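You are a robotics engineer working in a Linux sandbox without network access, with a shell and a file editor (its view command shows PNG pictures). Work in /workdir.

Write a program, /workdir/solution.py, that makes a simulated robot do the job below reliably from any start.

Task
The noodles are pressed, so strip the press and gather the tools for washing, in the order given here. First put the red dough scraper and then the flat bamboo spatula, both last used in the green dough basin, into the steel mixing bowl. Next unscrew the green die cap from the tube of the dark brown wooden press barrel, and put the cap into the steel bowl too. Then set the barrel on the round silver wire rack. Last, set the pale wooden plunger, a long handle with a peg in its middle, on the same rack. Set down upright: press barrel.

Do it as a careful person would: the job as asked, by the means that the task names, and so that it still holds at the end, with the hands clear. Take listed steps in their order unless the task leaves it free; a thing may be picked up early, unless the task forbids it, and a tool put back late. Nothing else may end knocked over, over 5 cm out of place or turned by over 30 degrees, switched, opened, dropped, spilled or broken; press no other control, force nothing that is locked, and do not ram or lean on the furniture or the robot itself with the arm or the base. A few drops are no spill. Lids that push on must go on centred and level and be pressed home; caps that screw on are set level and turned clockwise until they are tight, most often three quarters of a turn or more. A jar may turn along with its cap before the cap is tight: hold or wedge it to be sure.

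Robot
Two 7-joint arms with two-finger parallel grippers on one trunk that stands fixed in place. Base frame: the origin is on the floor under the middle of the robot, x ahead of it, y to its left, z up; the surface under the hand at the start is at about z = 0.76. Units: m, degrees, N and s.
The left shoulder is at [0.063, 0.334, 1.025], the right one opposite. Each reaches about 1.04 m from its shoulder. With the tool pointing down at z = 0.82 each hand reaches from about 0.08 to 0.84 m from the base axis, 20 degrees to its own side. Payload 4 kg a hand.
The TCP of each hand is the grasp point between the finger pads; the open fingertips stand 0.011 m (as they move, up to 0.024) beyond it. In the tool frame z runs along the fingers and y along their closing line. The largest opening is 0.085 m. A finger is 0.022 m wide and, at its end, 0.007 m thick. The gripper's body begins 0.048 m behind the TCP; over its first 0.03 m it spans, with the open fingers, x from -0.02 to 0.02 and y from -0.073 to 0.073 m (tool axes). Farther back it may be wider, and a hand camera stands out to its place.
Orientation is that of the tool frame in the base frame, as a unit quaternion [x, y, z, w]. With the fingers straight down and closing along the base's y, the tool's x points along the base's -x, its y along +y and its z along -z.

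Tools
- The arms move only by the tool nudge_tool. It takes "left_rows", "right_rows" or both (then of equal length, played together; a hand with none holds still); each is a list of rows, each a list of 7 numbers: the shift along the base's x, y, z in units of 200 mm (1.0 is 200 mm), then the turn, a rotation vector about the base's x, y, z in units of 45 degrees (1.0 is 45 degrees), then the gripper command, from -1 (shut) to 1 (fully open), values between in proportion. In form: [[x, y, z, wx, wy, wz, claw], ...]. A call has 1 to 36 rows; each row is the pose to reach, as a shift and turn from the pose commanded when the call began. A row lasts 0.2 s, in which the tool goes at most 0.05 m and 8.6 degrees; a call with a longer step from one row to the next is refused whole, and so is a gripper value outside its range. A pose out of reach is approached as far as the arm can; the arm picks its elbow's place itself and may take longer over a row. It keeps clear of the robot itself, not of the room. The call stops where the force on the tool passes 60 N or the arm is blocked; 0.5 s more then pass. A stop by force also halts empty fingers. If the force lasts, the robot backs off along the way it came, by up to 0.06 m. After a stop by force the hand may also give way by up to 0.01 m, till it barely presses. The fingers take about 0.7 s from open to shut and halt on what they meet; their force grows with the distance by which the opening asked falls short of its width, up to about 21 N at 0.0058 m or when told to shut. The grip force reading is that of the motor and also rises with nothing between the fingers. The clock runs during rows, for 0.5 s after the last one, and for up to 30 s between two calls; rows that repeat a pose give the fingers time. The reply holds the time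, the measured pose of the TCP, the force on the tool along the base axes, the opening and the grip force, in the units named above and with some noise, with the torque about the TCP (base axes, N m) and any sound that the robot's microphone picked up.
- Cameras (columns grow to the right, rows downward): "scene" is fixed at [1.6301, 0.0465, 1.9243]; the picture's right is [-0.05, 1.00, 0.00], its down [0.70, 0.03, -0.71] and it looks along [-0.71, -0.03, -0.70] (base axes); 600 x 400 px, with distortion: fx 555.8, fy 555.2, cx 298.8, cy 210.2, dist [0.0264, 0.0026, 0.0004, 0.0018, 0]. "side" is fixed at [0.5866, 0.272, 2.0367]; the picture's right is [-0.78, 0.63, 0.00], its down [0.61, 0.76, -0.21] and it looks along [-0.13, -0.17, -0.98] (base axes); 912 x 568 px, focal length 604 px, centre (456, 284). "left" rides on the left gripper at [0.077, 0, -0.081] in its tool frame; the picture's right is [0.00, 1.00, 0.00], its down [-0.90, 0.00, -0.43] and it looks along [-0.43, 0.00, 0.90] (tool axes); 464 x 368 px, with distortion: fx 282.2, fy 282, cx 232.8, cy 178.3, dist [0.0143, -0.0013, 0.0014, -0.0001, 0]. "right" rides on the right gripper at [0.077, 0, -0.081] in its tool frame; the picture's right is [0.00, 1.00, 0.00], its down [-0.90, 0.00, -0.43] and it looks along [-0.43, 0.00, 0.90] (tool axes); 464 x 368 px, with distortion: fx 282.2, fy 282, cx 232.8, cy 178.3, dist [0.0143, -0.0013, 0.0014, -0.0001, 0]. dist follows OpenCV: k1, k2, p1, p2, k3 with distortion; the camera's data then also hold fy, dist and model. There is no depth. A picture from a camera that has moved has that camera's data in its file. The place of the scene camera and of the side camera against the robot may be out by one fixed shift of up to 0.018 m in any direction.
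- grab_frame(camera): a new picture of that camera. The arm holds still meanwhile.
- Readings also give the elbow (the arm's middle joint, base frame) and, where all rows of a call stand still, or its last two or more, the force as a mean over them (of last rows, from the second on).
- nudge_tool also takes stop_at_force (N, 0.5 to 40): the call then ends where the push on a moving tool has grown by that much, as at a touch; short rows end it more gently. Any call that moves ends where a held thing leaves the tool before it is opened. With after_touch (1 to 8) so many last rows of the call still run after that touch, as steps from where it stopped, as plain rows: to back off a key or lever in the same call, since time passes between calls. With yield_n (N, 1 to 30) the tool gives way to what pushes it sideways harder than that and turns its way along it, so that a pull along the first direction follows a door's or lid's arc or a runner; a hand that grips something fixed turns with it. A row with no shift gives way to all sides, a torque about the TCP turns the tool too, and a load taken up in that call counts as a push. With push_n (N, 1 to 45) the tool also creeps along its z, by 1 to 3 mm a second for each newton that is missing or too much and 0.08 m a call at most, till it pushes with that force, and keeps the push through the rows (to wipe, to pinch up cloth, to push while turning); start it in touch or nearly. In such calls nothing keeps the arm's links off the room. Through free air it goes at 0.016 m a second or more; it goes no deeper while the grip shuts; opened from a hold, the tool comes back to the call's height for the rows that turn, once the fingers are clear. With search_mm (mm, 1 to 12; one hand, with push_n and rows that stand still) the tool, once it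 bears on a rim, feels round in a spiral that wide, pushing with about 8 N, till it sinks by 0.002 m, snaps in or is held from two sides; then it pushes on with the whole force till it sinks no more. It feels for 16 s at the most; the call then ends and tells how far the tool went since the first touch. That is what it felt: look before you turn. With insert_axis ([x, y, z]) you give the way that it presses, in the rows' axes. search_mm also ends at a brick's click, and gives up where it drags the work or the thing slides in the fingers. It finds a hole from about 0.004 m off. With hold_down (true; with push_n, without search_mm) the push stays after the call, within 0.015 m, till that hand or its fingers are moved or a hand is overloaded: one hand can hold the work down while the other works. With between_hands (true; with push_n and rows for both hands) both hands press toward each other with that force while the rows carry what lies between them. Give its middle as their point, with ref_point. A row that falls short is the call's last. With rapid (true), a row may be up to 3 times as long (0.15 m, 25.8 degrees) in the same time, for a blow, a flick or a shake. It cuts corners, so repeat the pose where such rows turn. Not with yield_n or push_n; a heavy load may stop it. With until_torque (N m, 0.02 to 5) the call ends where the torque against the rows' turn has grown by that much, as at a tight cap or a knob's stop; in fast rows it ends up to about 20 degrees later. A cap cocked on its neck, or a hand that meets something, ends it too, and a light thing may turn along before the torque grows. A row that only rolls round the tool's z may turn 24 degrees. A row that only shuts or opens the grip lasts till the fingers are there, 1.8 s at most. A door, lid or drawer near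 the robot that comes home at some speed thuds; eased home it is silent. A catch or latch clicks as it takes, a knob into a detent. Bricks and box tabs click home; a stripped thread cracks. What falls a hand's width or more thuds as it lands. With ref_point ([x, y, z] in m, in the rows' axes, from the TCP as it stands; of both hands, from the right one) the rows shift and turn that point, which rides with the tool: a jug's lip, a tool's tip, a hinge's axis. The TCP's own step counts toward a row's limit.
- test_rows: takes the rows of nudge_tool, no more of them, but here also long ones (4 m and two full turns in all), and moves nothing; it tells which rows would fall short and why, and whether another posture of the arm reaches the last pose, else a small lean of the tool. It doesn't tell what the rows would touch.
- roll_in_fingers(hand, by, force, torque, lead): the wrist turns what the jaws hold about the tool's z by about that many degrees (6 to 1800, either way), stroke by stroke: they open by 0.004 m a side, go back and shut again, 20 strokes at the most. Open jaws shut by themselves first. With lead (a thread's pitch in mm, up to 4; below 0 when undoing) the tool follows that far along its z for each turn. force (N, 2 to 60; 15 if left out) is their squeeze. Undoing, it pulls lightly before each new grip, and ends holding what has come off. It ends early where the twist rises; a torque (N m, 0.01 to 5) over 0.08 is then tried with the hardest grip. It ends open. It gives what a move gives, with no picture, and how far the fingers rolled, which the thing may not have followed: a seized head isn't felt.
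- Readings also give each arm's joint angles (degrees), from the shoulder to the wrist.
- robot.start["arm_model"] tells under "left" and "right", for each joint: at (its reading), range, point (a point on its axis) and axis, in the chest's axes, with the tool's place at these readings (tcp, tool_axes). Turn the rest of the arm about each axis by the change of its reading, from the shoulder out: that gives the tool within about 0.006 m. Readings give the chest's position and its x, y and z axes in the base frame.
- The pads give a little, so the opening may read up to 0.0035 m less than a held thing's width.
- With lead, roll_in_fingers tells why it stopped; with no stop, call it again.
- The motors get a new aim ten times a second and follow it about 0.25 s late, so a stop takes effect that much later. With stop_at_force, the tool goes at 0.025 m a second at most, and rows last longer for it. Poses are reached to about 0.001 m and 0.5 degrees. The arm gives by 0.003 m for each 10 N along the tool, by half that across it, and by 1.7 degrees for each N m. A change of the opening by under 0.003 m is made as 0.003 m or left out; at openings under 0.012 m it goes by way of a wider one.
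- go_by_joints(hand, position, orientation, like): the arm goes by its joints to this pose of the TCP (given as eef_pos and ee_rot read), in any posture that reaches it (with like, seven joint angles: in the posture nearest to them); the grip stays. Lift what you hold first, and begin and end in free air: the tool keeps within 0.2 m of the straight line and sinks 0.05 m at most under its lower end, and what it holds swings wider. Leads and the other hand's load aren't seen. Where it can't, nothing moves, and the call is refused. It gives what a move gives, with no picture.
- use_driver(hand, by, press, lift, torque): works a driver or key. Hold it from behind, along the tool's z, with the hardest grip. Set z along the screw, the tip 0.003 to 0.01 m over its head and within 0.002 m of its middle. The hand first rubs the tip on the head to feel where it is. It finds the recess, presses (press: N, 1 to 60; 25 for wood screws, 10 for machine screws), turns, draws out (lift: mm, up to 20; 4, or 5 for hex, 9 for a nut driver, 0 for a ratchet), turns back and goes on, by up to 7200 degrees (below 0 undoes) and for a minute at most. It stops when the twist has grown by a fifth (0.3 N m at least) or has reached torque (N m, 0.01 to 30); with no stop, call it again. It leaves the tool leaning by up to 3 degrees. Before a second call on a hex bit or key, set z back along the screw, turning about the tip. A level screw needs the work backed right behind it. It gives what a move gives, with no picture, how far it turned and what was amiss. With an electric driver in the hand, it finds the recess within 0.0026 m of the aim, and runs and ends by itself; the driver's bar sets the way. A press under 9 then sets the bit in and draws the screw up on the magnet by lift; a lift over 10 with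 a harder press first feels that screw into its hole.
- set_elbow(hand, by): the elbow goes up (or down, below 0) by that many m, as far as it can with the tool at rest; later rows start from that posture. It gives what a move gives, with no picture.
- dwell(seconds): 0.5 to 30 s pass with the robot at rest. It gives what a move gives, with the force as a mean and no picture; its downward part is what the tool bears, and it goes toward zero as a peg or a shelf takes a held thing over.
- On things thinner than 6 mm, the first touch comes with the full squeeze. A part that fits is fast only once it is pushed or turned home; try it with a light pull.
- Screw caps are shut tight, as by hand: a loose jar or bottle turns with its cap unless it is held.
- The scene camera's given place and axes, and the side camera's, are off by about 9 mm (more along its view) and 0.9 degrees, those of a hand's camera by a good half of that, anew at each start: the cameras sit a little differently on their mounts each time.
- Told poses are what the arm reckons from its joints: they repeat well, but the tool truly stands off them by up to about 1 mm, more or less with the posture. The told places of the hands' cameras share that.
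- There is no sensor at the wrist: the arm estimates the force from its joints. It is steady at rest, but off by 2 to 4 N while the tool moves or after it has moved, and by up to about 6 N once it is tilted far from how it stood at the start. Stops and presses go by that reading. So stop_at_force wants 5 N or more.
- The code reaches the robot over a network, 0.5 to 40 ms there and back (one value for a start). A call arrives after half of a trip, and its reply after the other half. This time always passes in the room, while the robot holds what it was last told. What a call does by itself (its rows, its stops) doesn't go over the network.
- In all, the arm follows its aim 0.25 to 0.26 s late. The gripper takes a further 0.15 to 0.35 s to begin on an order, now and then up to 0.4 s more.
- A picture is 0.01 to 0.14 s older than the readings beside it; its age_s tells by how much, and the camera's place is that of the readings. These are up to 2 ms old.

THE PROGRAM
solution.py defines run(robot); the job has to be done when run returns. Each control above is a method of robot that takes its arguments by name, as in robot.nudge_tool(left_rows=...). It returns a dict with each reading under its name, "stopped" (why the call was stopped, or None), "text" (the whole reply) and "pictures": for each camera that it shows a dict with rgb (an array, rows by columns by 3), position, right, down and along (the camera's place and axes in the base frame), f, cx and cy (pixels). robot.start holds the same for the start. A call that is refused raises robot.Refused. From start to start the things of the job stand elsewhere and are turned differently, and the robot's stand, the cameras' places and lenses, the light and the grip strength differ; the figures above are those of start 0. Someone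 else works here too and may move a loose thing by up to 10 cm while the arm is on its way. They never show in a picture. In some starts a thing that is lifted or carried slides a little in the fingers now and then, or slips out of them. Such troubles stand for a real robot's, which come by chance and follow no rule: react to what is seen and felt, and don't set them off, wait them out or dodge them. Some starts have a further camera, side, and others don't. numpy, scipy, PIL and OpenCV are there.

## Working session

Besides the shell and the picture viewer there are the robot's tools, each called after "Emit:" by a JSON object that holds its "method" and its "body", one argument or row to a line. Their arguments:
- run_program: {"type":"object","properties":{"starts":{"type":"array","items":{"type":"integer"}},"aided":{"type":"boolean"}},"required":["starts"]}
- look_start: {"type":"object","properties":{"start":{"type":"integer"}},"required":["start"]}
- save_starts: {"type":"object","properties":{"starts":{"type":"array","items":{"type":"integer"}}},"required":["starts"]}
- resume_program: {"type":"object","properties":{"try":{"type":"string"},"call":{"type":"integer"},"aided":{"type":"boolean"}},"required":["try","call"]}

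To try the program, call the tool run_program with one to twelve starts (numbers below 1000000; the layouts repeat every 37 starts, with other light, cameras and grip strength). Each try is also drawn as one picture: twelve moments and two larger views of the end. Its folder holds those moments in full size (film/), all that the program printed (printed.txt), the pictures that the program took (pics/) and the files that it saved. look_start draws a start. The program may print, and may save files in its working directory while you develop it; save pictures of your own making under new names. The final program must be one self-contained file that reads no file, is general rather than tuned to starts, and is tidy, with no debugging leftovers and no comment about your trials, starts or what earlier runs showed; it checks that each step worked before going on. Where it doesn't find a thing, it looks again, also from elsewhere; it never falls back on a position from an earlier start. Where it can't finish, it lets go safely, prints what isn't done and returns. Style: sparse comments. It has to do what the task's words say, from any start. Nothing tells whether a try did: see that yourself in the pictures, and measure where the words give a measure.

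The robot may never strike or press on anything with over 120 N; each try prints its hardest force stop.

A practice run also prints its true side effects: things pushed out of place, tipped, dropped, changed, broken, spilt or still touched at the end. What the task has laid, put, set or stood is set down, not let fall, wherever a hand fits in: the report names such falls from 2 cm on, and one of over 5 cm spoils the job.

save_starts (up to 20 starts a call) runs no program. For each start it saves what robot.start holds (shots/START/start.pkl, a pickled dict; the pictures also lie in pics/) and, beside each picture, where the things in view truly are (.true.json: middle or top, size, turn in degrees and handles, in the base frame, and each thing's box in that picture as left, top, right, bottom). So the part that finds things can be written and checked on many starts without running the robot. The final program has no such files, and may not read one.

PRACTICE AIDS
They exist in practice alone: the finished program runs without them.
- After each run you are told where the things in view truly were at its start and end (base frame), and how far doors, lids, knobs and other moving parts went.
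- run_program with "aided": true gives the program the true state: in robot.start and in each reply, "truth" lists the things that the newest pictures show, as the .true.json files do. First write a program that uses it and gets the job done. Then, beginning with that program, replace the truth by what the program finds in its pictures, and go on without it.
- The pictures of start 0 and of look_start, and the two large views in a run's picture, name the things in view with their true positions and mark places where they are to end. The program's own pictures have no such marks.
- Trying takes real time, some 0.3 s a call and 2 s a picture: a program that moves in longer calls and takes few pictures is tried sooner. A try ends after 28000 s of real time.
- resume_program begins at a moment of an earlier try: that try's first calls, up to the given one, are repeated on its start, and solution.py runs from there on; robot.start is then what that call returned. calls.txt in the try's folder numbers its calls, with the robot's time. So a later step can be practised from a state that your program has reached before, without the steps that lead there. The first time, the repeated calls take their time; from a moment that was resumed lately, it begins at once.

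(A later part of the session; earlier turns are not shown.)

```bash
cd /workdir; cat src/a_head.py src/b_see.py
```

```text
"""Strip a noodle press and gather its tools for washing.

Things are found by fitting simple solids to the hand cameras' pictures. The left hand clears the
basin and steadies the barrel; the right hand unscrews the cap and fills the rack.
"""
import contextlib
import functools
import itertools
import math
from dataclasses import dataclass
from typing import NamedTuple

import cv2
import numpy as np
from scipy.optimize import least_squares
from scipy.spatial import ConvexHull, cKDTree
from scipy.spatial.transform import Rotation

TABLE = 0.76
BOWL_RIM, BOWL_RADIUS = 0.885, 0.13
BOWL_WALL = np.array([(0.057, 0.767), (0.093, 0.805), (0.114, 0.845), (BOWL_RADIUS, BOWL_RIM)])  # radius, z
BASIN_RIM, BASIN_RADIUS = 0.911, 0.188
RACK_TOP, RACK_RADIUS = 0.81, 0.19
UP = np.array([0.0, 0.0, 1.0])


class Trouble(Exception):
    """The job cannot go on."""


class Setback(Trouble):
    """A step went wrong in a way that a fresh look and another attempt may mend."""


class FellShort(Setback):
    """The arm did not get to where it was sent."""


class Pose(NamedTuple):
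    p: np.ndarray
    R: np.ndarray

    def at(self, local):
        return self.p + np.asarray(local, float) @ self.R.T

    def times(self, other):
        return Pose(self.at(other.p), self.R @ other.R)

    def inverse(self):
        return Pose(-self.p @ self.R, self.R.T)

    def shifted(self, by):
        return Pose(self.p + by, self.R)

    def at_height(self, z):
        return Pose(level(self.p, z), self.R)

    @property
    def yaw(self):
        return bearing(self.R[:, 0])

    @property
    def tilt(self):
        return angle_between(self.R[:, 2], UP)


def turn(rotvec):
    return Rotation.from_rotvec(rotvec).as_matrix()


def rz(degrees):
    return turn([0, 0, math.radians(degrees)])


def ry(degrees):
    return turn([0, math.radians(degrees), 0])


def tool(yaw, lean=0.0):
    """Fingers down with the camera behind the heading yaw; a lean above 0 raises the camera."""
    return rz(yaw) @ ry(lean) @ np.diag([-1.0, 1.0, -1.0])


def heading(yaw):
    return rz(yaw)[:, 0]


def bearing(v):
    return math.degrees(math.atan2(v[1], v[0]))


def wrap(degrees):
    return (degrees + 180) % 360 - 180


def angle_between(a, b):
    return math.degrees(math.atan2(np.linalg.norm(np.cross(a, b)), a @ b))


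def apart(a, b):
    """Level distance between points."""
    return np.linalg.norm((np.asarray(a) - b)[..., :2], axis=-1)


def level(p, z):
    return np.array([p[0], p[1], z])


def fingertip(width):
    """How far the fingertips stand beyond the TCP at this opening."""
    sine = width / 0.114 - 0.1045
    return 0.011 + 0.057 * (math.sqrt(1 - sine * sine) - 0.766)


# Seeing

# Middle and spread of (log brightness, log red/green, log green/blue), measured against the table.
COLOURS = {
    'red': ((-0.5, 1.25, -0.45), (0.7, 0.5, 0.35)),
    'green': ((-0.1, -0.42, 0.18), (0.7, 0.15, 0.16)),
    'basin': ((-0.9, -0.33, -0.02), (0.7, 0.15, 0.15)),
    'bamboo': ((-0.2, 0.12, 0.38), (0.5, 0.13, 0.2)),
    'dark': ((-0.65, 0.27, 0.05), (0.5, 0.17, 0.15)),
    'wood': ((-0.1, 0.04, 0.14), (0.7, 0.12, 0.15)),
    'steel': ((-0.3, -0.08, -0.08), (0.7, 0.08, 0.09)),
}


class View:
    """A hand camera's picture without distortion, with the fingers masked out."""

    def __init__(self, picture, hand_pose, width):
        self.K = np.array([[picture['f'], 0, picture['cx']],
                           [0, picture.get('fy', picture['f']), picture['cy']], [0, 0, 1]])
        distortion = np.array(picture.get('dist', np.zeros(5)), float)
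        self.rgb = cv2.undistort(np.ascontiguousarray(picture['rgb']), self.K, distortion)
        axes = np.array([picture['right'], picture['down'], picture['along']]).T
        self.told = Pose(np.array(picture['position'], float), Rotation.from_matrix(axes).as_matrix())
        self.adjust(np.zeros(6), None)
        self.clear = np.zeros(self.rgb.shape[:2], np.uint8)
        self.clear[4:-4, 4:-4] = 1
        end, inner = fingertip(width) + 0.002, width / 2 - 0.002
        section = [(0.013, inner, end), (0.013, inner + 0.012, end), (0.02, inner, -0.04), (0.02, 0.08, -0.04)]
        for side in (1, -1):
            finger = hand_pose.at([(s * x, side * y, z) for x, y, z in section for s in (1, -1)])
            cv2.fillConvexPoly(self.clear, cv2.convexHull(self.pixels(finger).astype(np.int32)), 0)

    def adjust(self, mount, white):
        """Apply the camera's mounting error (turn, shift), and the table's colour as its white point."""
        self.eye, self.axes = self.told.at(mount[3:]), self.told.R @ turn(mount[:3])
        self.white = white
        self.maps = {}

    def pixels(self, points):
        seen = (points - self.eye) @ self.axes @ self.K.T
        return seen[..., :2] / np.maximum(seen[..., 2:], 1e-3)

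    def on_table(self, pixels):
        rays = np.c_[pixels, np.ones(len(pixels))] @ (self.axes @ np.linalg.inv(self.K)).T
        return self.eye + rays * (TABLE - self.eye[2]) / np.minimum(rays[:, 2:], -1e-3)

    def map(self, kind, blur=0, surround=0):
        """Per-pixel evidence for a colour or for edges: smoothed, and less that of the surround (pixels)."""
        key = kind, blur, surround
        if key not in self.maps:
            if surround:
                around = np.maximum(cv2.blur(self.map(kind), (surround, surround)), 0)
                self.maps[key] = self.map(kind, blur) - 0.8 * around * self.clear
            elif blur:
                self.maps[key] = cv2.GaussianBlur(self.map(kind), (0, 0), blur)
            else:
                maker = {'tones': self.tones, 'edges': self.edges, 'pale': self.pale}.get(kind)
                self.maps[key] = np.float32(maker() if maker else self.colour(kind))
        return self.maps[key]

    def sample(self, kind, points):
        u, v = np.float32(self.pixels(points).T[..., None])
        return cv2.remap(self.map(kind), u, v, cv2.INTER_LINEAR)

    def tones(self):
        smooth = cv2.GaussianBlur(np.float32(self.rgb), (0, 0), 0.8)
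        r, g, b = cv2.split(np.log((smooth + 4) / (self.white + 4)))
        return cv2.merge([(r + g + b) / 3, r - g, g - b])

    def colour(self, name):
        if name.startswith('doughy '):
            return np.maximum(self.map(name.split()[1]), 0)
        middle, spread = np.float32(COLOURS[name])
        distance = np.linalg.norm((self.map('tones') - middle) / spread, axis=2)
        return np.clip(2 * (1.4 - distance), -0.6, 1) * self.clear

    def pale(self):
        """Pale wood differs from the table only by being yellower than what lies around it."""
        yellow = self.map('tones')[..., 2]
        span = 2 * int(self.K[0, 0] * 0.08 / (self.eye[2] - TABLE + 0.1)) + 1
        around = (cv2.medianBlur(np.uint8(np.clip(yellow * 200 + 128, 0, 255)), span) - 128.0) / 200
        return np.clip((yellow - around) / 0.04 - 1, -0.6, self.map('wood')) * self.clear

    def edges(self):
        """Local edge strength as a vector at twice the gradient's angle."""
        tones = self.map('tones') * np.float32([1, 2, 2])
        gx, gy = (cv2.Sobel(tones, cv2.CV_32F, *d, scale=1 / 8) for d in ((1, 0), (0, 1)))
        field = np.dstack([(gx * gx - gy * gy).sum(2), (2 * gx * gy).sum(2)])
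        energy = np.linalg.norm(field, axis=2) + 1e-9
        around = cv2.GaussianBlur(energy, (0, 0), 4) + 0.03 ** 2
        return field * (0.6 * self.clear / np.sqrt(energy * around))[..., None]


def mounting_error(views):
    """The turn and shift of a hand camera that make its views of the table's grain agree."""
    sift = cv2.SIFT_create(1500, contrastThreshold=0.01)
    features = []
    for view in views:
        keys, descriptors = sift.detectAndCompute(cv2.cvtColor(view.rgb, cv2.COLOR_RGB2GRAY), view.clear)
        if len(keys) > 1:
            features.append((view, np.array([key.pt for key in keys]) - 0.25, descriptors))
    pairs = []
    for (first, a, a_looks), (second, b, b_looks) in itertools.combinations(features, 2):
        matches = cv2.BFMatcher().knnMatch(a_looks, b_looks, k=2)
        i, j = np.array([(m.queryIdx, m.trainIdx) for m, rival in matches
                         if m.distance < 0.85 * rival.distance], int).reshape(-1, 2).T
        near = apart(first.on_table(a[i]), second.on_table(b[j])) < 0.04
        pairs.append((first, a[i][near], second, b[j][near]))

    def gaps(mount):
        for view in views:
            view.adjust(mount, None)
        found = [(first.on_table(a) - second.on_table(b))[:, :2].ravel() for first, a, second, b in pairs]
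        return np.concatenate(found + [mount * np.repeat([0.1, 0.2], 3)])

    mount = np.zeros(6)
    for scale in (0.008, 0.003, 0.001):
        mount = least_squares(gaps, mount, loss='cauchy', f_scale=scale, x_scale=0.01).x
    if np.sum(np.abs(gaps(mount)) < 0.001) < 100:
        raise Trouble('a hand camera sees too little of the table to be aligned')
    return mount


def table_colour(views, beyond):
    """The table's colour in these views, taken where it is mostly bare: beyond some x."""
    samples = []
    for view in views:
        v, u = np.nonzero(view.clear)
        samples.append(view.rgb[v, u][view.on_table(np.c_[u, v])[:, 0] > beyond])
    return np.median(np.vstack(samples), axis=0)


def half_octave(x):
    return 2 ** (round(2 * math.log2(x)) / 2)


class Shape:
    """A thing as convex parts (corners, colour), sampled on its faces and along its edges."""

    def __init__(self, *parts):
        rng = np.random.default_rng(0)
        hulls = [ConvexHull(corners) for corners, _ in parts]
        self.corners = np.vstack([corners for corners, _ in parts])
        self.size = float(np.ptp(self.corners, axis=0).max())
        self.girth = ConvexHull(self.corners[:, :2]).area
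        self.surround = 1.5 * float(np.ptp(self.corners[:, 1])) + 0.02

        def exposed(points, own):
            depths = [(points @ h.equations[:, :3].T + h.equations[:, 3]).max(1) for h in hulls if h is not own]
            return np.all(np.reshape(depths, (-1, len(points))) > 1e-4, axis=0)

        self.faces, edges = [], []
        for hull, (_, colour) in zip(hulls, parts):
            triangles, normals = hull.points[hull.simplices], hull.equations[:, :3]
            if colour:
                sides = triangles[:, 1:] - triangles[:, :1]
                areas = np.cumsum(np.linalg.norm(np.cross(sides[:, 0], sides[:, 1]), axis=1))
                count = round(500 * hull.area / sum(h.area for h, part in zip(hulls, parts) if part[1]))
                which = rng.permutation(np.searchsorted(areas, (np.arange(count) + 0.5) / count * areas[-1]))
                points = np.einsum('nk,nkj->nj', rng.dirichlet([1, 1, 1], count), triangles[which])
                keep = exposed(points, hull)
                self.faces.append((colour, np.float32(points[keep]), np.float32(normals[which][keep])))
            for (i, k), j in np.ndenumerate(hull.neighbors):
                if j > i and normals[i] @ normals[j] < 0.9999:
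                    a, b = np.delete(triangles[i], k, axis=0)
                    count = math.ceil(30 * np.linalg.norm(b - a) / self.size)
                    points = a + np.outer((np.arange(count) + 0.5) / count, b - a)
                    edges += [(p, (b - a) / count, normals[i], normals[j]) for p in points[exposed(points, hull)]]
        self.edges = np.float32(rng.permutation(edges)).transpose(1, 0, 2)
        self.top_area = sum(np.maximum(normals[:, 2], 0).sum() for _, _, normals in self.faces)
        self.points = np.vstack([self.edges[0]] + [points for _, points, _ in self.faces])

    def score(self, view, p, R, blur, stride):
        """How well each pose explains the picture, by colour and outline: 0 for none, about 1 at best."""
        camera = view.axes @ view.K.T
        M = np.float32(R.transpose(0, 2, 1) @ camera)
        offset = np.float32((p - view.eye) @ camera)[:, None]
        eye = np.float32(np.einsum('ni,nij->nj', view.eye - p, R))
        distance = np.linalg.norm(eye, axis=1)[:, None]
        scale, nearness = view.K[0, 0] / np.median(distance), np.median(distance) / distance[:, 0]
        blur, surround = half_octave(max(0.7, blur * scale)), int(half_octave(self.surround * scale)) | 1

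        def project(points):
            seen = points @ M + offset
            depth = np.maximum(seen[..., 2], 0.02)
            return seen[..., 0] / depth, seen[..., 1] / depth, depth

        def facing(points, normals):
            return (eye @ normals.T - (points * normals).sum(1)) / distance

        faces = 0
        for colour, points, normals in self.faces:
            u, v, _ = project(points[::stride])
            weight = np.maximum(facing(points[::stride], normals[::stride]), 0)
            faces += (weight * cv2.remap(view.map(colour, blur, surround), u, v, cv2.INTER_LINEAR)).sum(1)
        points, along, first, second = self.edges[:, ::stride]
        u, v, depth = project(points)
        du, dv, _ = project(points + along)
        du, dv = du - u, dv - v
        weight = depth / (np.hypot(du, dv) + 1e-6) * (facing(points, first) * facing(points, second) < 0)
        field = cv2.remap(view.map('edges', blur), u, v, cv2.INTER_LINEAR)
        outline = (weight * (field[..., 0] * (dv * dv - du * du) - field[..., 1] * 2 * du * dv)).sum(1)
        outline *= max(1, blur / 1.5) ** 0.5 / view.K[0, 0]
        return stride * nearness * (nearness * faces / self.top_area + outline / self.girth) / 2

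    def fit(self, views, p, R, freedom, step):
        """Refine the best of the seed poses, coarse to fine; returns a pose and its score."""
        rng = np.random.default_rng(0)

        def rate(p, R, stride):
            scores = [np.concatenate([self.score(view, p[i:i + 2000], R[i:i + 2000], step / 2, stride)
                                      for i in range(0, len(p), 2000)]) for view in views]
            return np.mean(np.maximum(scores, np.divide(scores, 4)), axis=0)  # it may be hidden in some views

        scores = rate(p, R, 4)
        order = np.argsort(-scores)[:4000]
        cells = np.c_[p[order] / (4 * step), R[order, :, 0], R[order, :, 2]].round()
        distinct = order[np.unique(cells, axis=0, return_index=True)[1]]
        p, R, scores = p[distinct], R[distinct], scores[distinct]
        lever = np.multiply(freedom, [1, 1, 1, 4 / self.size, 4 / self.size, 2.5 / self.size])
        for kept in (120, 70, 40, 30, 20, 12, 8, 6, 4, 3, 2, 2, 1, 1, 1, 1):
            best = np.argsort(-scores)[:kept]
            count = min(200, 1000 // len(best))
            noise = rng.normal(size=(len(best), count, 6)) * lever * step * 0.6
            noise *= rng.random(noise.shape) < 0.7
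            noise[:, 0] = 0
            p = (p[best, None] + noise[..., :3]).reshape(-1, 3)
            R = turn(noise[..., 3:].reshape(-1, 3)) @ np.repeat(R[best], count, axis=0)
            scores = rate(p, R, 2 if kept > 10 else 1)
            best = scores.reshape(-1, count).argmax(1) + count * np.arange(len(best))
            p, R, scores, step = p[best], R[best], scores[best], max(0.78 * step, 0.0005)
        return Pose(p[0], R[0]), float(scores[0])

    def seeds(self, centre, reach):
        step = min(0.012, self.size / 8)
        count = int(np.clip(12 * (2 * reach / step) ** 2, 8000, 60000))
        rng = np.random.default_rng(0)
        p = centre + rng.uniform(-reach, reach, (count, 3)) * [1, 1, 0]
        return p, turn(np.outer(rng.uniform(0, 2 * math.pi, count), UP)), step

    def slide(self, views, pose, reach):
        """Search within reach of a pose, keeping its height and tilt."""
        p, R, step = self.seeds(pose.p, reach)
        p[0], R[0] = pose.p, np.eye(3)
        return self.fit(views, p, R @ pose.R, (1, 1, 0, 0, 0, 1), step)

    def tumble(self, views, spot, reach):
        """Search within reach of a spot, at any height and any way up."""
        p, R, step = self.seeds(spot, reach)
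        rng = np.random.default_rng(1)
        p[:, 2] = rng.uniform(TABLE, BASIN_RIM, len(p))
        R[::2] = Rotation.from_quat(rng.normal(size=(len(R[::2]), 4))).as_matrix()
        return self.fit(views, p, R, (1, 1, 1, 1, 1, 1), step)

    def loosen(self, views, pose):
        """Search near a pose, with its height and tilt free."""
        return self.fit(views, pose.p[None], pose.R[None], (1, 1, 1, 1, 1, 1), 0.012)

    def difference(self, a, b):
        """By how much the thing's outline differs between two poses."""
        directions = np.array([d / np.linalg.norm(d) for d in itertools.product((-1, 0, 1), repeat=3) if any(d)])
        first, second = ((pose.at(self.corners) @ directions.T).max(0) for pose in (a, b))
        return np.abs(first - second).max()


# The things

def prism(outline, bottom, top):
    return np.array([(x, s * y, z) for x, y in outline for s in (1, -1) for z in (bottom, top)])


def drum(radius, bottom, top, corners=9):
    angles = np.linspace(0, math.pi, corners)
    return prism(radius * np.c_[np.cos(angles), np.sin(angles)], bottom, top)


def wing(colour):
    bar, belly = [(0.13, 0.0125), (0.05, 0.016)], [(0.054, 0.016), (0.018, 0.031), (0.001, 0.035)]
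    return [(prism(half + [(-x, y) for x, y in half], 0, 0.018), colour) for half in (bar, belly)]


def revolved(*profile):
    """Points on the surface that a (radius, height) profile sweeps about the vertical."""
    rings = np.vstack([np.linspace(a, b, int(math.dist(a, b) / 0.007) + 2) for a, b in zip(profile, profile[1:])])
    return np.array([level(r * heading(yaw), z) for r, z in rings for yaw in np.arange(0, 360, 0.4 / max(r, 0.01))])


def across(point, *axes, cost=0):
    """Grips (cost, point, closing line) along some of a thing's own axes."""
    return [(cost, point, sign * np.eye(3)['xyz'.index(axis)]) for axis in axes for sign in (1, -1)]


def around(point):
    """Grips on a round part, best with the fingers on either side of the thing's x axis."""
    return [(abs(wrap(2 * yaw)) / 20, point, heading(90 + yaw)) for yaw in range(0, 360, 15)]


@dataclass(eq=False)
class Thing:
    name: str
    hand: str
    shape: Shape
    least: float            # lowest score that counts as seen
    levels: tuple = ()      # heights at which it stands upright
    shell: np.ndarray = None
    grips: list = None
    bite: float = 0.0       # how far the fingertips go beyond a grip's point
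    opening: float = 0.0
    widths: tuple = ()      # range of the opening while it is held

    def closing_lines(self, pose):
        """Its grips in the base frame. Small things turn in the fingers, so their lines may be off, and best level."""
        for cost, point, own_line in self.grips:
            ideal = pose.R @ own_line
            if not self.levels:
                for roll in (0, 20, -20, 40, -40):
                    line = rz(bearing(ideal)) @ ry(roll)[:, 0]
                    off = angle_between(line, ideal)
                    if off < 46:
                        yield cost + 1.5 * abs(roll) + off / 2, pose.at(point), line
            elif abs(ideal[2]) < 0.72:
                yield cost, pose.at(point), ideal


BASIN = Thing('dough basin', 'left',
              Shape((drum(BASIN_RADIUS, -0.002, 0, 25), 'basin'), (drum(0.172, -0.006, -0.005, 25), None)),
              0.12, (BASIN_RIM,), revolved((0.12, -0.15), (0.148, -0.06), (0.172, -0.006), (BASIN_RADIUS, 0)))
BOWL = Thing('steel bowl', 'left',
             Shape((drum(BOWL_RADIUS, -0.002, 0, 25), 'steel'), (drum(0.124, -0.005, -0.004, 25), None)),
             0.2, (BOWL_RIM,), revolved(*BOWL_WALL - [0, BOWL_RIM]))
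RACK = Thing('rack', 'right', Shape((drum(RACK_RADIUS, -0.004, 0, 25), 'steel')),
             0.2, (RACK_TOP,), revolved((0, 0), (RACK_RADIUS, 0)))
SCRAPER = Thing('scraper', 'left',
                Shape((prism([(-0.036, 0.023), (-0.032, 0.027), (-0.012, 0.029)], -0.016, -0.013), 'doughy red'),
                      (prism([(-0.012, 0.03), (-0.009, 0.03)], -0.016, -0.005), 'red'),
                      (np.vstack([prism([(-0.009, 0.0095)], -0.014, -0.008),
                                  prism([(0.035, 0.011)], 0.008, 0.014)]), 'red')),
                0.3, bite=0.009, opening=0.045, widths=(0.004, 0.036),
                grips=(across((0.009, 0, -0.002), 'y', 'z') + across((0.026, 0, 0.006), 'y', 'z', cost=20)
                       + across((-0.022, 0.024, -0.013), 'x', cost=20)
                       + across((-0.022, -0.024, -0.013), 'x', cost=20)))
SPATULA = Thing('spatula', 'left',
                Shape((prism([(-0.091, 0.009), (-0.015, 0.01)], -0.0025, 0.0025), 'bamboo'),
                      (prism([(-0.015, 0.01), (0.06, 0.0108), (0.085, 0.009), (0.091, 0.003)],
                             -0.0025, 0.0025), 'doughy bamboo')),
                0.22, bite=0.008, opening=0.04, widths=(0.003, 0.03),
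                grips=[grip for x in (0, -0.04, 0.04, -0.075, 0.075)
                       for grip in across((x, 0, 0), 'y', 'z', cost=600 * abs(x))])
CAP = Thing('die cap', 'right', Shape((drum(0.022, -0.006, 0.006), 'green')),
            0.35, bite=0.005, opening=0.058, widths=(0.008, 0.05), grips=around((0, 0, 0)) + across((0, 0, 0), 'z'))
BARREL = Thing('barrel', 'right',
               Shape(*wing('dark'), (drum(0.019, 0.018, 0.066), 'steel'), (drum(0.019, 0.066, 0.085), 'red'),
                     (drum(0.018, 0.085, 0.094), None), (drum(0.022, 0.0955, 0.097), None)),
               0.2, (TABLE, RACK_TOP), bite=0.013, opening=0.07, widths=(0.03, 0.05), grips=around((0, 0, 0.08)))
PLUNGER = Thing('plunger', 'right', Shape(*wing('pale'), (drum(0.014, 0.018, 0.114), 'pale')),
                0.25, (TABLE, RACK_TOP), bite=0.013, opening=0.06, widths=(0.02, 0.036), grips=around((0, 0, 0.095)))

TOPPLED = Pose(np.array([0, 0, 0.038]), turn([math.radians(102), 0, 0]))  # barrel or plunger on its side
```

```bash
cd /workdir; cat src/c_arm.py
```

```text
# The arms

CAMERA, WRIST = np.array([0.077, 0, -0.081]), np.array([0, 0, -0.25])
SIGHT = np.array([-0.267, 0, 0.964])  # through the middle of the picture's part that the fingers leave free
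SPARE_BELOW, SPARE_ABOVE = (8, 8, 8, 30, 8, 8, 8), (8, 8, 8, 3.5, 8, 8, 8)  # joint travel kept in reserve, degrees


@functools.lru_cache(maxsize=None)
def gripper_points(millimetres):
    """Points that fill the fingers, body and camera at an opening, in the tool frame."""
    inner, end = millimetres / 2000, fingertip(millimetres / 1000)
    boxes = [((-0.011, 0.011), (inner, inner + 0.008), (-0.014, end)),
             ((-0.014, 0.014), (inner, inner + 0.022), (-0.035, -0.018)),
             ((-0.02, 0.02), (0, inner + 0.031), (-0.078, -0.04)),
             ((0.05, 0.095), (0, 0.025), (-0.11, -0.065))]
    half = np.vstack([list(itertools.product(*(np.linspace(a, b, int((b - a) / 0.014) + 2) for a, b in box)))
                      for box in boxes])
    return np.vstack([half, half * [1, -1, 1], revolved((0, -0.08), (0.056, -0.08), (0.056, -0.18))[::3]])


class Chain:
    """Kinematics of one arm in the base frame; joint angles in degrees."""

    def __init__(self, start, hand):
        model = start['arm_model'][hand]
        chest = Pose(np.array(start['chest position']), np.array(start['chest axes']).T)
        self.rest = np.array(model['at'])
        self.low, self.high = np.array(model['range']).T
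        self.points = chest.at(model['point'])
        self.axes = np.array(model['axis']) @ chest.R.T
        self.axes /= np.linalg.norm(self.axes, axis=1)[:, None]
        self.tool = chest.times(Pose(model['tcp'], Rotation.from_matrix(np.array(model['tool_axes']).T).as_matrix()))

    def forward(self, q):
        """The tool's pose, and a point on each joint's axis and that axis."""
        link, points, axes = Pose(np.zeros(3), np.eye(3)), [], []
        for p, axis, angle in zip(self.points, self.axes, np.radians(q - self.rest)):
            points.append(link.at(p))
            axes.append(link.R @ axis)
            R = link.R @ cv2.Rodrigues(axis * angle)[0]
            link = Pose(points[-1] - R @ p, R)
        return link.times(self.tool), np.array(points), np.array(axes)

    def solve(self, goal, q, steps=40):
        """Joint angles near q that reach the goal with the elbow high, or None."""
        for i in range(steps):
            pose, points, axes = self.forward(q)
            error = np.r_[goal.p - pose.p, 0.3 * cv2.Rodrigues(goal.R @ pose.R.T)[0].ravel()]
            J = np.vstack([np.cross(axes, pose.p - points).T, 0.3 * axes.T])
            inverse = J.T @ np.linalg.inv(J @ J.T + 1e-4 * np.eye(6))
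            rise = np.r_[np.cross(axes[:3], points[3] - points[:3])[:, 2], np.zeros(4)]
            away = np.maximum(self.low + 20 - q, 0) - np.maximum(q - self.high + 20, 0)
            wish = (rise + 0.02 * away) * (i < steps - 8)
            change = np.degrees(inverse @ error + wish - inverse @ (J @ wish))
            q = np.clip(q + change * min(1, 20 / (np.abs(change).max() + 1e-9)), self.low, self.high)
            if np.abs(change).max() < 0.05:
                break
        return q if np.linalg.norm(error) < 0.002 else None

    def links(self, q):
        """Points along the middle of the upper arm, the forearm and the wrist."""
        pose, points, _ = self.forward(q)
        joints = [points[1], points[3], points[5], pose.at([0, 0, -0.16])]
        return np.vstack([np.linspace(a, b, 10) for a, b in zip(joints, joints[1:])])


class Hand:
    """One arm with its gripper and camera; readings is shared between the hands."""

    def __init__(self, robot, name, readings):
        self.robot, self.name, self.readings = robot, name, readings
        self.side = 1 if name == 'left' else -1
        self.chain = Chain(robot.start, name)
        self.shoulder = self.chain.points[1]
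        self.rest = Pose(np.array([0.4, 0.5 * self.side, 1.15]), tool(180, 10))
        self.claw = 1.0
        self.mount, self.white = np.zeros(6), None
        self.load, self.load_pose = None, None

    def read(self, what):
        return np.array(self.readings[f'{self.name}_{what}'])

    @property
    def pose(self):
        return Pose(self.read('eef_pos'), Rotation.from_quat(self.read('ee_rot')).as_matrix())

    @property
    def width(self):
        return float(np.clip(self.read('gripper_width'), 0, 0.085))

    def azimuth(self, p):
        return bearing(p - self.shoulder)

    def split(self, pose):
        """A tool's orientation as its swing from straight down and its twist, unwrapped about the arm's line."""
        axis = np.cross(-UP, pose.R[:, 2])
        swing = axis / max(np.linalg.norm(axis), 1e-9) * math.radians(angle_between(-UP, pose.R[:, 2]))
        line = self.azimuth(pose.at([0, 0, -0.3]))
        return swing, line, (bearing(-(turn(-swing) @ pose.R)[:, 0]) - line) % 360 - 180

    def posture(self, pose):
        """Joint angles that reach the pose with some travel to spare, or None."""
        _, line, twist = self.split(pose)
        if abs(twist) > 160 or np.linalg.norm(pose.at(WRIST) - self.shoulder) > 0.85:
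            return None
        q = self.chain.solve(pose, np.array([-self.side * line, 35, 0, 85, 0, 60, -self.side * twist]))
        if q is not None and np.all(q > self.chain.low + SPARE_BELOW) and np.all(q < self.chain.high - SPARE_ABOVE):
            return q
        return None

    def reaches(self, pose):
        return self.posture(pose) is not None

    def cramped(self, pose):
        wrist, camera = pose.at([WRIST, CAMERA])
        return apart(wrist, self.shoulder) < 0.17 or apart([wrist, camera, pose.p], np.zeros(3)).min() < 0.26

    def path(self, start, goal, step=0.035):
        """Poses along the straight way, twisting the way round that the last joint allows."""
        (swing, line, twist), (goal_swing, goal_line, goal_twist) = self.split(start), self.split(goal)
        q = self.read('joint angles')
        if q[5] < 25 or abs(q[4]) > 110:
            goal_twist = twist + wrap(goal_twist - twist)
        elif abs(wrap(twist + self.side * q[6])) < 90:
            twist = wrap(twist + self.side * q[6]) - self.side * q[6]
        yaw, spin = line + twist + 180, wrap(goal_line - line) + goal_twist - twist
        shift, lean = goal.p - start.p, goal_swing - swing
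        count = math.ceil(max(np.linalg.norm(shift) / step, (abs(spin) + np.degrees(np.linalg.norm(lean))) / 8, 1))
        return [Pose(start.p + shift * t, turn(swing + lean * t) @ tool(yaw + spin * t))
                for t in np.arange(1, count + 1) / count]

    def command(self, control, **arguments):
        """Call a control, note its readings and return why it stopped, if it did."""
        reply = getattr(self.robot, control)(**arguments)
        self.readings.update(reply)
        return reply['stopped']

    def holds(self, thing):
        return thing.widths[0] < self.width < thing.widths[1]

    def check_load(self):
        if self.load and not self.holds(self.load):
            raise Setback(f'the {self.load.name} slipped out')

    def move(self, goal, step=0.035, stop_at_force=None, tolerance=0.006):
        """Go straight to the goal; with stop_at_force, True if something was met on the way."""
        guard = {'stop_at_force': stop_at_force} if stop_at_force else {}
        for _ in range(8):
            start = self.pose
            poses = self.path(start, goal, step)
            rows = [[*((pose.p - start.p) / 0.2).tolist(),
                     *(Rotation.from_matrix(pose.R @ start.R.T).as_rotvec(degrees=True) / 45).tolist(), self.claw]
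                    for pose in poses[:36]]
            stopped = self.command('nudge_tool', **{self.name + '_rows': rows}, **guard)
            if stopped and 'left the tool' in stopped:
                self.command('dwell', seconds=1)
                self.check_load()
                continue
            self.check_load()
            if stopped and guard:
                return True
            if stopped:
                raise Setback(f'the {self.name} hand was stopped on its way')
            if len(poses) <= 36:
                break
        miss = goal.inverse().times(self.pose)
        if np.linalg.norm(miss.p) > tolerance or Rotation.from_matrix(miss.R).magnitude() > 0.05:
            raise FellShort(f'the {self.name} hand fell short')
        return False

    def touch(self, goal, slack=0.0):
        """Creep to the goal and on by slack until something is met; an early touch is felt twice."""
        way = (goal.p - self.pose.p) / np.linalg.norm(goal.p - self.pose.p)
        last = math.inf
        while self.move(goal.shifted(way * slack), step=0.004, stop_at_force=5):
            left = (goal.p - self.pose.p) @ way
            if left < 0.008 or last - left < 0.004:
                return True
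            last = left
            self.move(self.pose.shifted(-way * 0.005))
        return False

    def jump(self, goal):
        """Go by the joints, into the posture with the elbow high."""
        q = self.posture(goal)
        self.command('go_by_joints', hand=self.name, position=goal.p.tolist(),
                     orientation=Rotation.from_matrix(goal.R).as_quat().tolist(),
                     **({} if q is None else {'like': q.tolist()}))
        self.check_load()

    def straighten(self):
        """Take up the posture with the elbow high again if the arm has wandered far from it."""
        q = self.posture(self.pose)
        if q is None:
            return
        sag = self.chain.forward(q)[1][3, 2] - self.read('elbow')[2]
        if abs(q[0] - self.read('joint angles')[0]) > 100 and self.pose.p[2] > 0.99:
            self.jump(self.pose)
        elif sag > 0.06:
            self.command('set_elbow', hand=self.name, by=float(sag))

    def grip(self, width):
        self.claw = float(np.clip(width / 0.0425 - 1, -1, 1))
        self.command('nudge_tool', **{self.name + '_rows': [[0, 0, 0, 0, 0, 0, self.claw]]})

    def view(self):
        view = View(self.robot.grab_frame(camera=self.name)['pictures'][self.name], self.pose, self.width)
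        view.adjust(self.mount, self.white)
        return view

    def viewpoint(self, spot, height, twist, lean, aside=0.0, orbit=0.0):
        R = tool(self.azimuth(spot) + 180 + twist, lean)
        distance = (spot[2] - height) / (R @ SIGHT)[2]
        R = tool(self.azimuth(spot) + 180 + twist, lean + orbit)
        return Pose(spot + R @ ([0, aside, 0] - SIGHT * distance - CAMERA), R)

    def aim(self, spot, height, count, twists, in_sight=lambda eye: True):
        """One to three poses that show a spot to the camera from a height, as nearly from above as may be."""
        for lean, twist, orbit in itertools.product((15, 30, 0, 45, -15, 55, 65), twists, (-22, 22)):
            offsets = [(0, 0)] if count == 1 else [(-0.06, 0), (0.06, 0), (0, orbit)][:count]
            poses = [self.viewpoint(spot, height, twist, lean, *offset) for offset in offsets]
            if all(in_sight(pose.at(CAMERA)) and not self.cramped(pose) and self.reaches(pose) for pose in poses):
                return poses
        return []
```

```bash
cd /workdir; sed -n 1,400p src/d_job.py
```

```text
# The job

NEAR, FAR = TABLE + 0.37, TABLE + 0.52  # camera heights for a close and for a wide look
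FREE_AIR = 0.97                         # an empty hand travels at least this high
STANDOFF = 0.055
MIDDLE = np.array([0.62, -0.03, TABLE])
CAP_SEAT = Pose(np.array([0, 0, 0.091]), np.eye(3))
SWEEP = [np.array([x, y, TABLE]) for x in (0.4, 0.65, 0.9) for y in np.arange(-0.75, 0.76, 0.25)]


def upright(p, yaw=0.0):
    return Pose(np.asarray(p, float), rz(yaw))


def back(pose, by):
    """A tool's pose drawn back along its fingers."""
    return pose.shifted(-pose.R[:, 2] * by)


def best(fits):
    return max(fits, key=lambda fit: fit[1])


def cheapest(options, possible, what):
    """The first of the (cost, option) pairs, by rising cost, that is possible."""
    for _, option in sorted(options, key=lambda pair: pair[0]):
        if possible(option):
            return option
    raise Setback(f'there is no way to {what}')


class Job:
    def __init__(self, robot):
        self.robot = robot
        readings = dict(robot.start)
        self.hands = {name: Hand(robot, name, readings) for name in ('left', 'right')}
        self.left, self.right = self.hands.values()
        self.places = {}
        self.views = []
        self.fallen = set()
        self.doubted = None
        self.tried = []

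    # Room to move

    def obstacles(self, *ignored):
        clouds = [pose.at(thing.shape.points if thing.shell is None else thing.shell)
                  for thing, pose in self.places.items() if thing not in ignored]
        return cKDTree(np.vstack(clouds + [np.zeros((1, 3))]))

    @staticmethod
    def bulk(hand, pose, width=None):
        """Points of the gripper and its load with the tool at a pose."""
        points = gripper_points(round(1000 * (hand.width if width is None else width)))
        if hand.load:
            points = np.vstack([points, hand.load_pose.at(hand.load.shape.points[::2])])
        return pose.at(points)

    def room(self, hand, pose, obstacles, width=None):
        return obstacles.query(self.bulk(hand, pose, width), distance_upper_bound=0.05)[0].min()

    def fits(self, hand, poses, obstacles, margin, width=None):
        """Whether the arm can take all these poses and keep the margin from the obstacles."""
        if any(self.room(hand, pose, obstacles, width) < margin for pose in poses):
            return False
        for pose in poses:
            q = hand.posture(pose)
            if q is None:
                return False
            links = hand.chain.links(q)
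            if min(obstacles.query(links, distance_upper_bound=0.1)[0].min(), links[:, 2].min() - TABLE) < 0.06:
                return False
        return True

    def go(self, hand, goal):
        """Up as far as needed to pass over everything, across, and down to the goal."""
        start, obstacles = hand.pose, self.obstacles(hand.load)
        margin, lowest = (0.025, TABLE) if hand.load else (0.035, FREE_AIR)
        for z in np.arange(min(max(lowest, min(start.p[2], goal.p[2])), 1.09), 1.1, 0.01):
            up, over = (pose.at_height(max(z, pose.p[2])) for pose in (start, goal))
            if all(self.room(hand, pose, obstacles) > margin and self.bulk(hand, pose)[:, 2].min() > TABLE + margin
                   for pose in [up] + hand.path(up, over)):
                break
        try:
            if up.p[2] > start.p[2] + 0.002:
                hand.move(up, tolerance=0.015)
            hand.move(over, tolerance=0.015)
        except FellShort:
            with contextlib.suppress(FellShort):
                hand.move(hand.pose.at_height(max(hand.pose.p[2], 1.05)))
            hand.jump(over.at_height(max(over.p[2], 1.05)))
        hand.straighten()
        if np.linalg.norm(hand.pose.p - goal.p) > 0.002:
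            hand.move(goal)

    def withdraw(self, hand):
        if hand.pose.p[2] < FREE_AIR - 0.01:
            with contextlib.suppress(FellShort):
                if not hand.load:
                    hand.move(back(hand.pose, STANDOFF))
                hand.move(hand.pose.at_height(max(FREE_AIR, hand.pose.p[2])))

    def park(self, hand):
        if np.linalg.norm(hand.pose.p - hand.rest.p) > 0.02:
            self.withdraw(hand)
            self.go(hand, hand.rest)

    # Finding things

    def survey(self):
        for hand in (self.right, self.left):
            hand.jump(hand.rest)
            hand.grip(0.085)
        self.look_over(self.left, (BASIN, BOWL), [(0.46, 0.46), (0.46, 0.08)])
        self.look_over(self.right, (RACK, BARREL, PLUNGER), [(0.55, -0.48), (0.5, -0.12), (0.88, -0.12)])
        return True

    def look_over(self, hand, things, spots):
        """Align a hand's camera on the table's grain, and note where things stand in its part of the table."""
        wide = [(spot, view) for spot in spots for view in self.look(hand, level(spot, TABLE), FAR + 0.03)]
        close = [view for twist in (60, 0, -60) for view in self.look(hand, MIDDLE, NEAR, twists=[twist])]
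        self.park(hand)
        hand.mount = mounting_error([view for _, view in wide] + close)
        hand.white = table_colour(close, MIDDLE[0])
        for _, view in wide:
            view.adjust(hand.mount, hand.white)
        for thing in things:
            pose, score = best(thing.shape.slide([view], upright(level(spot, thing.levels[0])), 0.3)
                               for spot, view in wide)
            if score > thing.least:
                self.places[thing] = pose
            else:
                self.locate(thing, pose.p)
                self.park(hand)

    def look(self, hand, spot, height, count=1, twists=(0, 60, -60, 100, -100)):
        vessels = self.obstacles(*set(self.places) - {BOWL, BASIN})

        def in_sight(eye):
            return vessels.query(spot + np.outer(np.arange(0.1, 0.7, 0.02), eye - spot))[0].min() > 0.018

        self.views = []
        close = count > 1 and height == NEAR
        for pose in close and hand.aim(spot, height, count, twists, in_sight) or hand.aim(spot, height, count, twists):
            with contextlib.suppress(FellShort, self.robot.Refused):
                self.go(hand, pose)
            self.views.append(hand.view())
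        return self.views

    @staticmethod
    def recognise(thing, views, spot, reach):
        """The best pose for a thing near a spot; standing, unless another way of lying fits clearly better."""
        shape, floors = thing.shape, [upright(level(spot, z)) for z in thing.levels]
        standing = [shape.slide(views, floor, reach) for floor in floors]
        if not thing.grips:
            return best(standing)
        toppled = [shape.slide(views, floor.times(TOPPLED), reach) for floor in floors]
        loose = best([shape.tumble(views, spot, reach)] + [shape.loosen(views, pose) for pose, _ in standing + toppled])
        for found in filter(None, (standing, toppled)):
            pose, score = best(found)
            if score > loose[1] - 0.04 or shape.difference(pose, loose[0]) < 0.01:
                return pose, score
        return loose

    def locate(self, thing, near=None, hand=None):
        """Look where the thing was last seen or is expected, then ever farther from there."""
        hand = hand or self.hands[thing.hand]
        close = NEAR if thing.grips else FAR
        spot = self.places[thing].p if thing in self.places else near
        looks = [(spot, close)] * (thing in self.places) + [(spot, FAR)]
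        looks += [(other, FAR) for other in sorted(SWEEP, key=lambda other: apart(other, spot))
                  if other[1] * hand.side > -0.3]
        second_looks = 6
        while looks:
            spot, height = looks.pop(0)
            count = 1 if not thing.grips else 2 if thing.levels or height == FAR else 3
            if not self.look(hand, spot, height, count):
                continue
            pose, score = self.recognise(thing, self.views, spot, 0.2 if height == FAR else 0.13)
            if score > thing.least and height == close and apart(pose.p, spot) < 0.06:
                self.places[thing] = pose
                return pose
            if score > 0.65 * thing.least and second_looks and (height != close or apart(pose.p, spot) > 0.03):
                second_looks -= 1
                looks.insert(0, (pose.p, close))
        raise Trouble(f'the {thing.name} is nowhere to be seen')

    def unmoved(self, thing, views):
        """Correct a thing's place from these views; False if it has moved or is not seen."""
        old = self.places[thing]
        pose, score = thing.shape.slide(views, old, 0.11)
        if score < 0.7 * thing.least:
            return False
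        self.places[thing] = pose
        return thing.shape.difference(old, pose) < 0.016

    def in_bowl(self, pose):
        if apart(pose.p, self.places[BOWL].p) < 0.21:
            self.unmoved(BOWL, self.views)
        return apart(pose.p, self.places[BOWL].p) < 0.095 and pose.p[2] < BOWL_RIM - 0.025

    def cap_shows_in_bowl(self):
        """Whether there is green on the bowl's floor, where the tools may hide most of the cap."""
        floor = self.places[BOWL].at(revolved((0, -0.11), (0.065, -0.11)))
        views = self.look(self.right, floor[0], NEAR, 3)
        return any(np.mean(view.sample('green', floor) > 0) > 0.015 for view in views)

    def on_rack(self, pose):
        if pose.tilt > 8 or abs(pose.p[2] - RACK_TOP) > 0.012:
            return False
        self.unmoved(RACK, self.views)
        return apart(pose.p, self.places[RACK].p) < 0.12

    # Picking up and setting down

    def grips(self, hand, thing):
        """The tool's poses that take hold of a thing without meeting the table, with their costs."""
        for cost, point, line in thing.closing_lines(self.places[thing]):
            down = line * line[2] - UP
            down /= np.linalg.norm(down)
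            for lean in (0, 10, -10, 20, -20, 30, -30, 42, -42, 54, -54, 66, 76, 85):
                R = np.c_[np.cross(line, down), line, down] @ ry(lean)
                grip = back(Pose(point, R), fingertip(0.03) - thing.bite)
                sunk = max(TABLE + 0.001 - self.bulk(hand, grip, 0.03)[:, 2].min(), 0)
                if sunk <= -0.012 * R[2, 2]:
                    yield cost, back(grip, sunk / -R[2, 2])

    def choose_grip(self, hand, thing):
        """The most nearly vertical grip for which the hand has room; one that has failed twice comes late."""
        options, others, everything = [], self.obstacles(thing), self.obstacles()
        for cost, grip in self.grips(hand, thing):
            slant = angle_between(grip.R[:, 2], -UP)
            askew = angle_between(grip.R[:, 2], -self.places[thing].R[:, 2]) if thing.levels else 0
            awkward = abs(hand.split(grip)[2]) / 30 + 30 * max(-grip.R[2, 0], 0)  # much twist, camera low
            tight = 1500 * max(0.015 - self.room(hand, grip, others, thing.opening), 0)
            failures = sum(np.linalg.norm(grip.p - old.p) < 0.015 and np.trace(grip.R.T @ old.R) > 2.7
                           for old in self.tried)
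            options.append((cost + max(slant, askew) + askew / 5 + awkward + tight + 40 * (failures // 2), grip))

        def possible(grip):
            way = [grip, back(grip, STANDOFF / 2)] + [back(grip, STANDOFF).shifted(UP * z) for z in (0, 0.03, 0.07)]
            return self.fits(hand, way, everything, 0.005, thing.opening)

        return cheapest(options, possible, f'grip the {thing.name}')

    def line_up(self, hand, thing, grip):
        """Correct a grip by a look from just before it; a larger correction is checked by one more look."""
        for _ in range(3):
            seen = self.places[thing]
            if not self.unmoved(thing, [hand.view()]):
                # From so close the view may be poor: a thing found again where it was is taken as unmoved.
                doubted, self.doubted = self.doubted, seen
                if doubted is None or thing.shape.difference(doubted, seen) > 0.012:
                    raise Setback(f'the {thing.name} may have moved')
                self.places[thing] = seen
            shift = self.places[thing].at(seen.inverse().at(grip.p)) - grip.p
            grip = grip.shifted(shift)
            hand.move(back(grip, STANDOFF - 0.005))
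            if np.linalg.norm(shift) < 0.005:
                break
        return grip

    def pick(self, hand, thing):
        grip = self.choose_grip(hand, thing)
        self.tried.append(grip)
        hand.grip(thing.opening)
        self.go(hand, back(grip, STANDOFF))
        self.close_on(hand, self.line_up(hand, thing, grip))
        if not hand.holds(thing):
            raise Setback(f'the fingers missed the {thing.name}')
        self.tried.clear()
        hand.load, hand.load_pose = thing, hand.pose.inverse().times(self.places[thing])
        self.fallen.discard(thing)
        self.pull_clear(hand)

    def pull_clear(self, hand):
        """Draw the load out from under whatever overhangs it."""
        start, obstacles = hand.pose, self.obstacles(hand.load)
        margin = min(self.room(hand, start, obstacles), 0.009) - 0.002
        for distance, yaw in itertools.product((0, 0.03, 0.05, 0.08, 0.12), range(0, 360, 20)):
            pose = start.shifted(distance * heading(yaw))
            if all(self.room(hand, pose.shifted(UP * z), obstacles) > margin for z in np.arange(0, 0.16, 0.008)):
                if distance:
                    hand.move(pose.shifted(UP * 0.005), step=0.008)
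                return

    @staticmethod
    def close_on(hand, grip):
        if hand.touch(grip):
            short = np.linalg.norm(hand.pose.p - grip.p)
            if short > 0.012:
                raise Setback('the fingers met something on their way in')
            hand.move(back(hand.pose, np.clip(0.0065 - short, -0.001, 0.002)))  # they grow longer as they shut
        hand.grip(0)

    def set_down(self, hand, goal, feel):
        """Feel the way down over the last stretch, and let go once the load is borne."""
        self.go(hand, goal.shifted(UP * feel))
        thing = hand.load
        foot = goal.times(hand.load_pose).at(thing.shape.corners)[:, 2].min()
        hand.touch(goal, foot - TABLE + 0.01)
        self.release(hand)
        self.withdraw(hand)

    def release(self, hand):
        thing, hand.load = hand.load, None
        self.places[thing] = hand.pose.times(hand.load_pose)
        hand.grip(thing.opening)

    def stand(self, hand, targets, floor, suits=lambda target: True):
        """Set the load down at the cheapest of the (cost, upright pose) targets that suits and has room."""
        obstacles = self.obstacles(hand.load, RACK if floor == RACK_TOP else None)
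        to_tool = hand.load_pose.inverse()

        def possible(target):
            goal = target.times(to_tool)
            return (self.fits(hand, [goal, goal.shifted(UP * 0.06)], obstacles, 0.02, hand.load.opening)
                    and self.bulk(hand, goal)[:, 2].min() > floor - 0.001 and suits(target))

        twist = hand.split(hand.pose)[2]
        options = [(cost + abs(hand.split(target.times(to_tool))[2] - twist) / 2000, target)
                   for cost, target in targets]
        self.set_down(hand, cheapest(options, possible, f'stand the {hand.load.name}').times(to_tool), 0.025)

    def table_spots(self, hand):
        """Spots between the bowl and the rack at which a thing can be taken from above, with their distances."""
        now, bowl = hand.pose.at(hand.load_pose.p), self.places[BOWL].p
        spots = [level(now, TABLE) + [0.05 * i, 0.05 * j, 0] for i in range(-9, 7) for j in range(-6, 9)]
        return [(apart(spot, now), spot) for spot in spots
                if spot[0] > bowl[0] and -0.55 < spot[1] - bowl[1] < -0.12 and apart(spot, hand.shoulder) < 0.64]

    def stand_on_table(self, hand, suits=lambda target: True):
        yaw = hand.pose.times(hand.load_pose).yaw
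        self.stand(hand, [(distance, upright(spot, yaw + more)) for distance, spot in self.table_spots(hand)
                          for more in range(0, 360, 15)], TABLE, suits)

    def lay_on_table(self, hand):
        """Lay a toppled thing down again with its top toward the arm, from where it can be stood up."""
        R, targets = self.places[hand.load].R, []
        height = -(hand.load.shape.corners @ R.T)[:, 2].min()
        for (distance, spot), aside in itertools.product(self.table_spots(hand), range(-45, 46, 15)):
            spin = hand.azimuth(spot) + 180 + aside - bearing(R[:, 2])
            targets.append((distance + abs(aside) / 300, Pose(spot + height * UP, rz(spin) @ R)))
        self.stand(hand, targets, TABLE)

    def put_on_rack(self, hand):
        """Side by side, as near the middle as may be; the barrel leaves the plunger a place within reach."""
        rack, targets = self.places[RACK].p, []
        for i, j, yaw in itertools.product(range(-5, 6), range(-5, 6), range(0, 360, 20)):
            target = upright(rack + [0.02 * i, 0.02 * j, 0], yaw)
            offset = apart(target.p, rack)
            if offset > 0.105:
                continue
            if hand.load is BARREL:
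                beside = target.at([(0, 0.11, 0), (0, -0.11, 0)])
                costs = np.maximum(offset, apart(beside, rack)) + np.maximum(apart(beside, hand.shoulder) - 0.62, 0)
                targets.append((10 * costs.min() - apart(target.p, self.places[PLUNGER].p) / 2, target))
            else:
                beside = self.places[BARREL]
                crowding = max(0.11 - apart(target.p, beside.p), 0)
                targets.append((10 * offset + 20 * crowding + abs(wrap(2 * (yaw - beside.yaw))) / 400, target))
        self.stand(hand, targets, RACK_TOP)

    def place_in_bowl(self, hand):
        """The tool's pose at which its load meets the bowl: long tools on the far side, the cap clear of them."""
        thing, bowl = hand.load, self.places[BOWL].p
        along = bearing(self.places[BASIN].p - bowl)

        def overlap(points):
            radius = apart(points, bowl)
            return (np.interp(radius, *BOWL_WALL.T) - points[:, 2])[radius < BOWL_RADIUS + 0.02].max()

        if thing is CAP:
            places = [(bowl + 0.033 * heading(yaw), tool(yaw)) for yaw in range(0, 360, 15)]
        else:
            places = [(bowl + 0.018 * heading(along - 90), tool(along + flip, lean))
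                      for flip in (0, 180) for lean in (0, 15, -15, 30, -30)]
        options, twist = [], hand.split(hand.pose)[2]
        for middle, R in places:
            pose = Pose(middle - R @ hand.load_pose.p, R)
            pose = pose.shifted(UP * overlap(pose.times(hand.load_pose).at(thing.shape.corners)))
            pose = pose.shifted(UP * max(overlap(pose.at(gripper_points(round(1000 * thing.opening)))), 0))
            cost = pose.at(hand.load_pose.p)[2] + (pose.R[2, 2] + 1) / 10 + abs(hand.split(pose)[2] - twist) / 50000
            if thing is CAP:
                for other, weight in ((SCRAPER, 0.5), (SPATULA, 1)):
                    cost -= weight * apart(self.places[other].at(other.shape.points), middle).min()
            options.append((cost, pose))
        return cheapest(options, lambda pose: all(hand.reaches(pose.at_height(z)) for z in (pose.p[2], 1.0)),
                        'reach into the bowl')

    def put_in_bowl(self, hand):
        bowl, pose = self.places[BOWL].p, self.place_in_bowl(hand)
        self.go(hand, pose.at_height(1.0))
        if not self.unmoved(BOWL, [hand.view()]):
            self.locate(BOWL, hand=hand)
            raise Setback('the bowl has moved')
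        pose = pose.shifted(self.places[BOWL].p - bowl)
        hand.move(pose.at_height(0.95))
```

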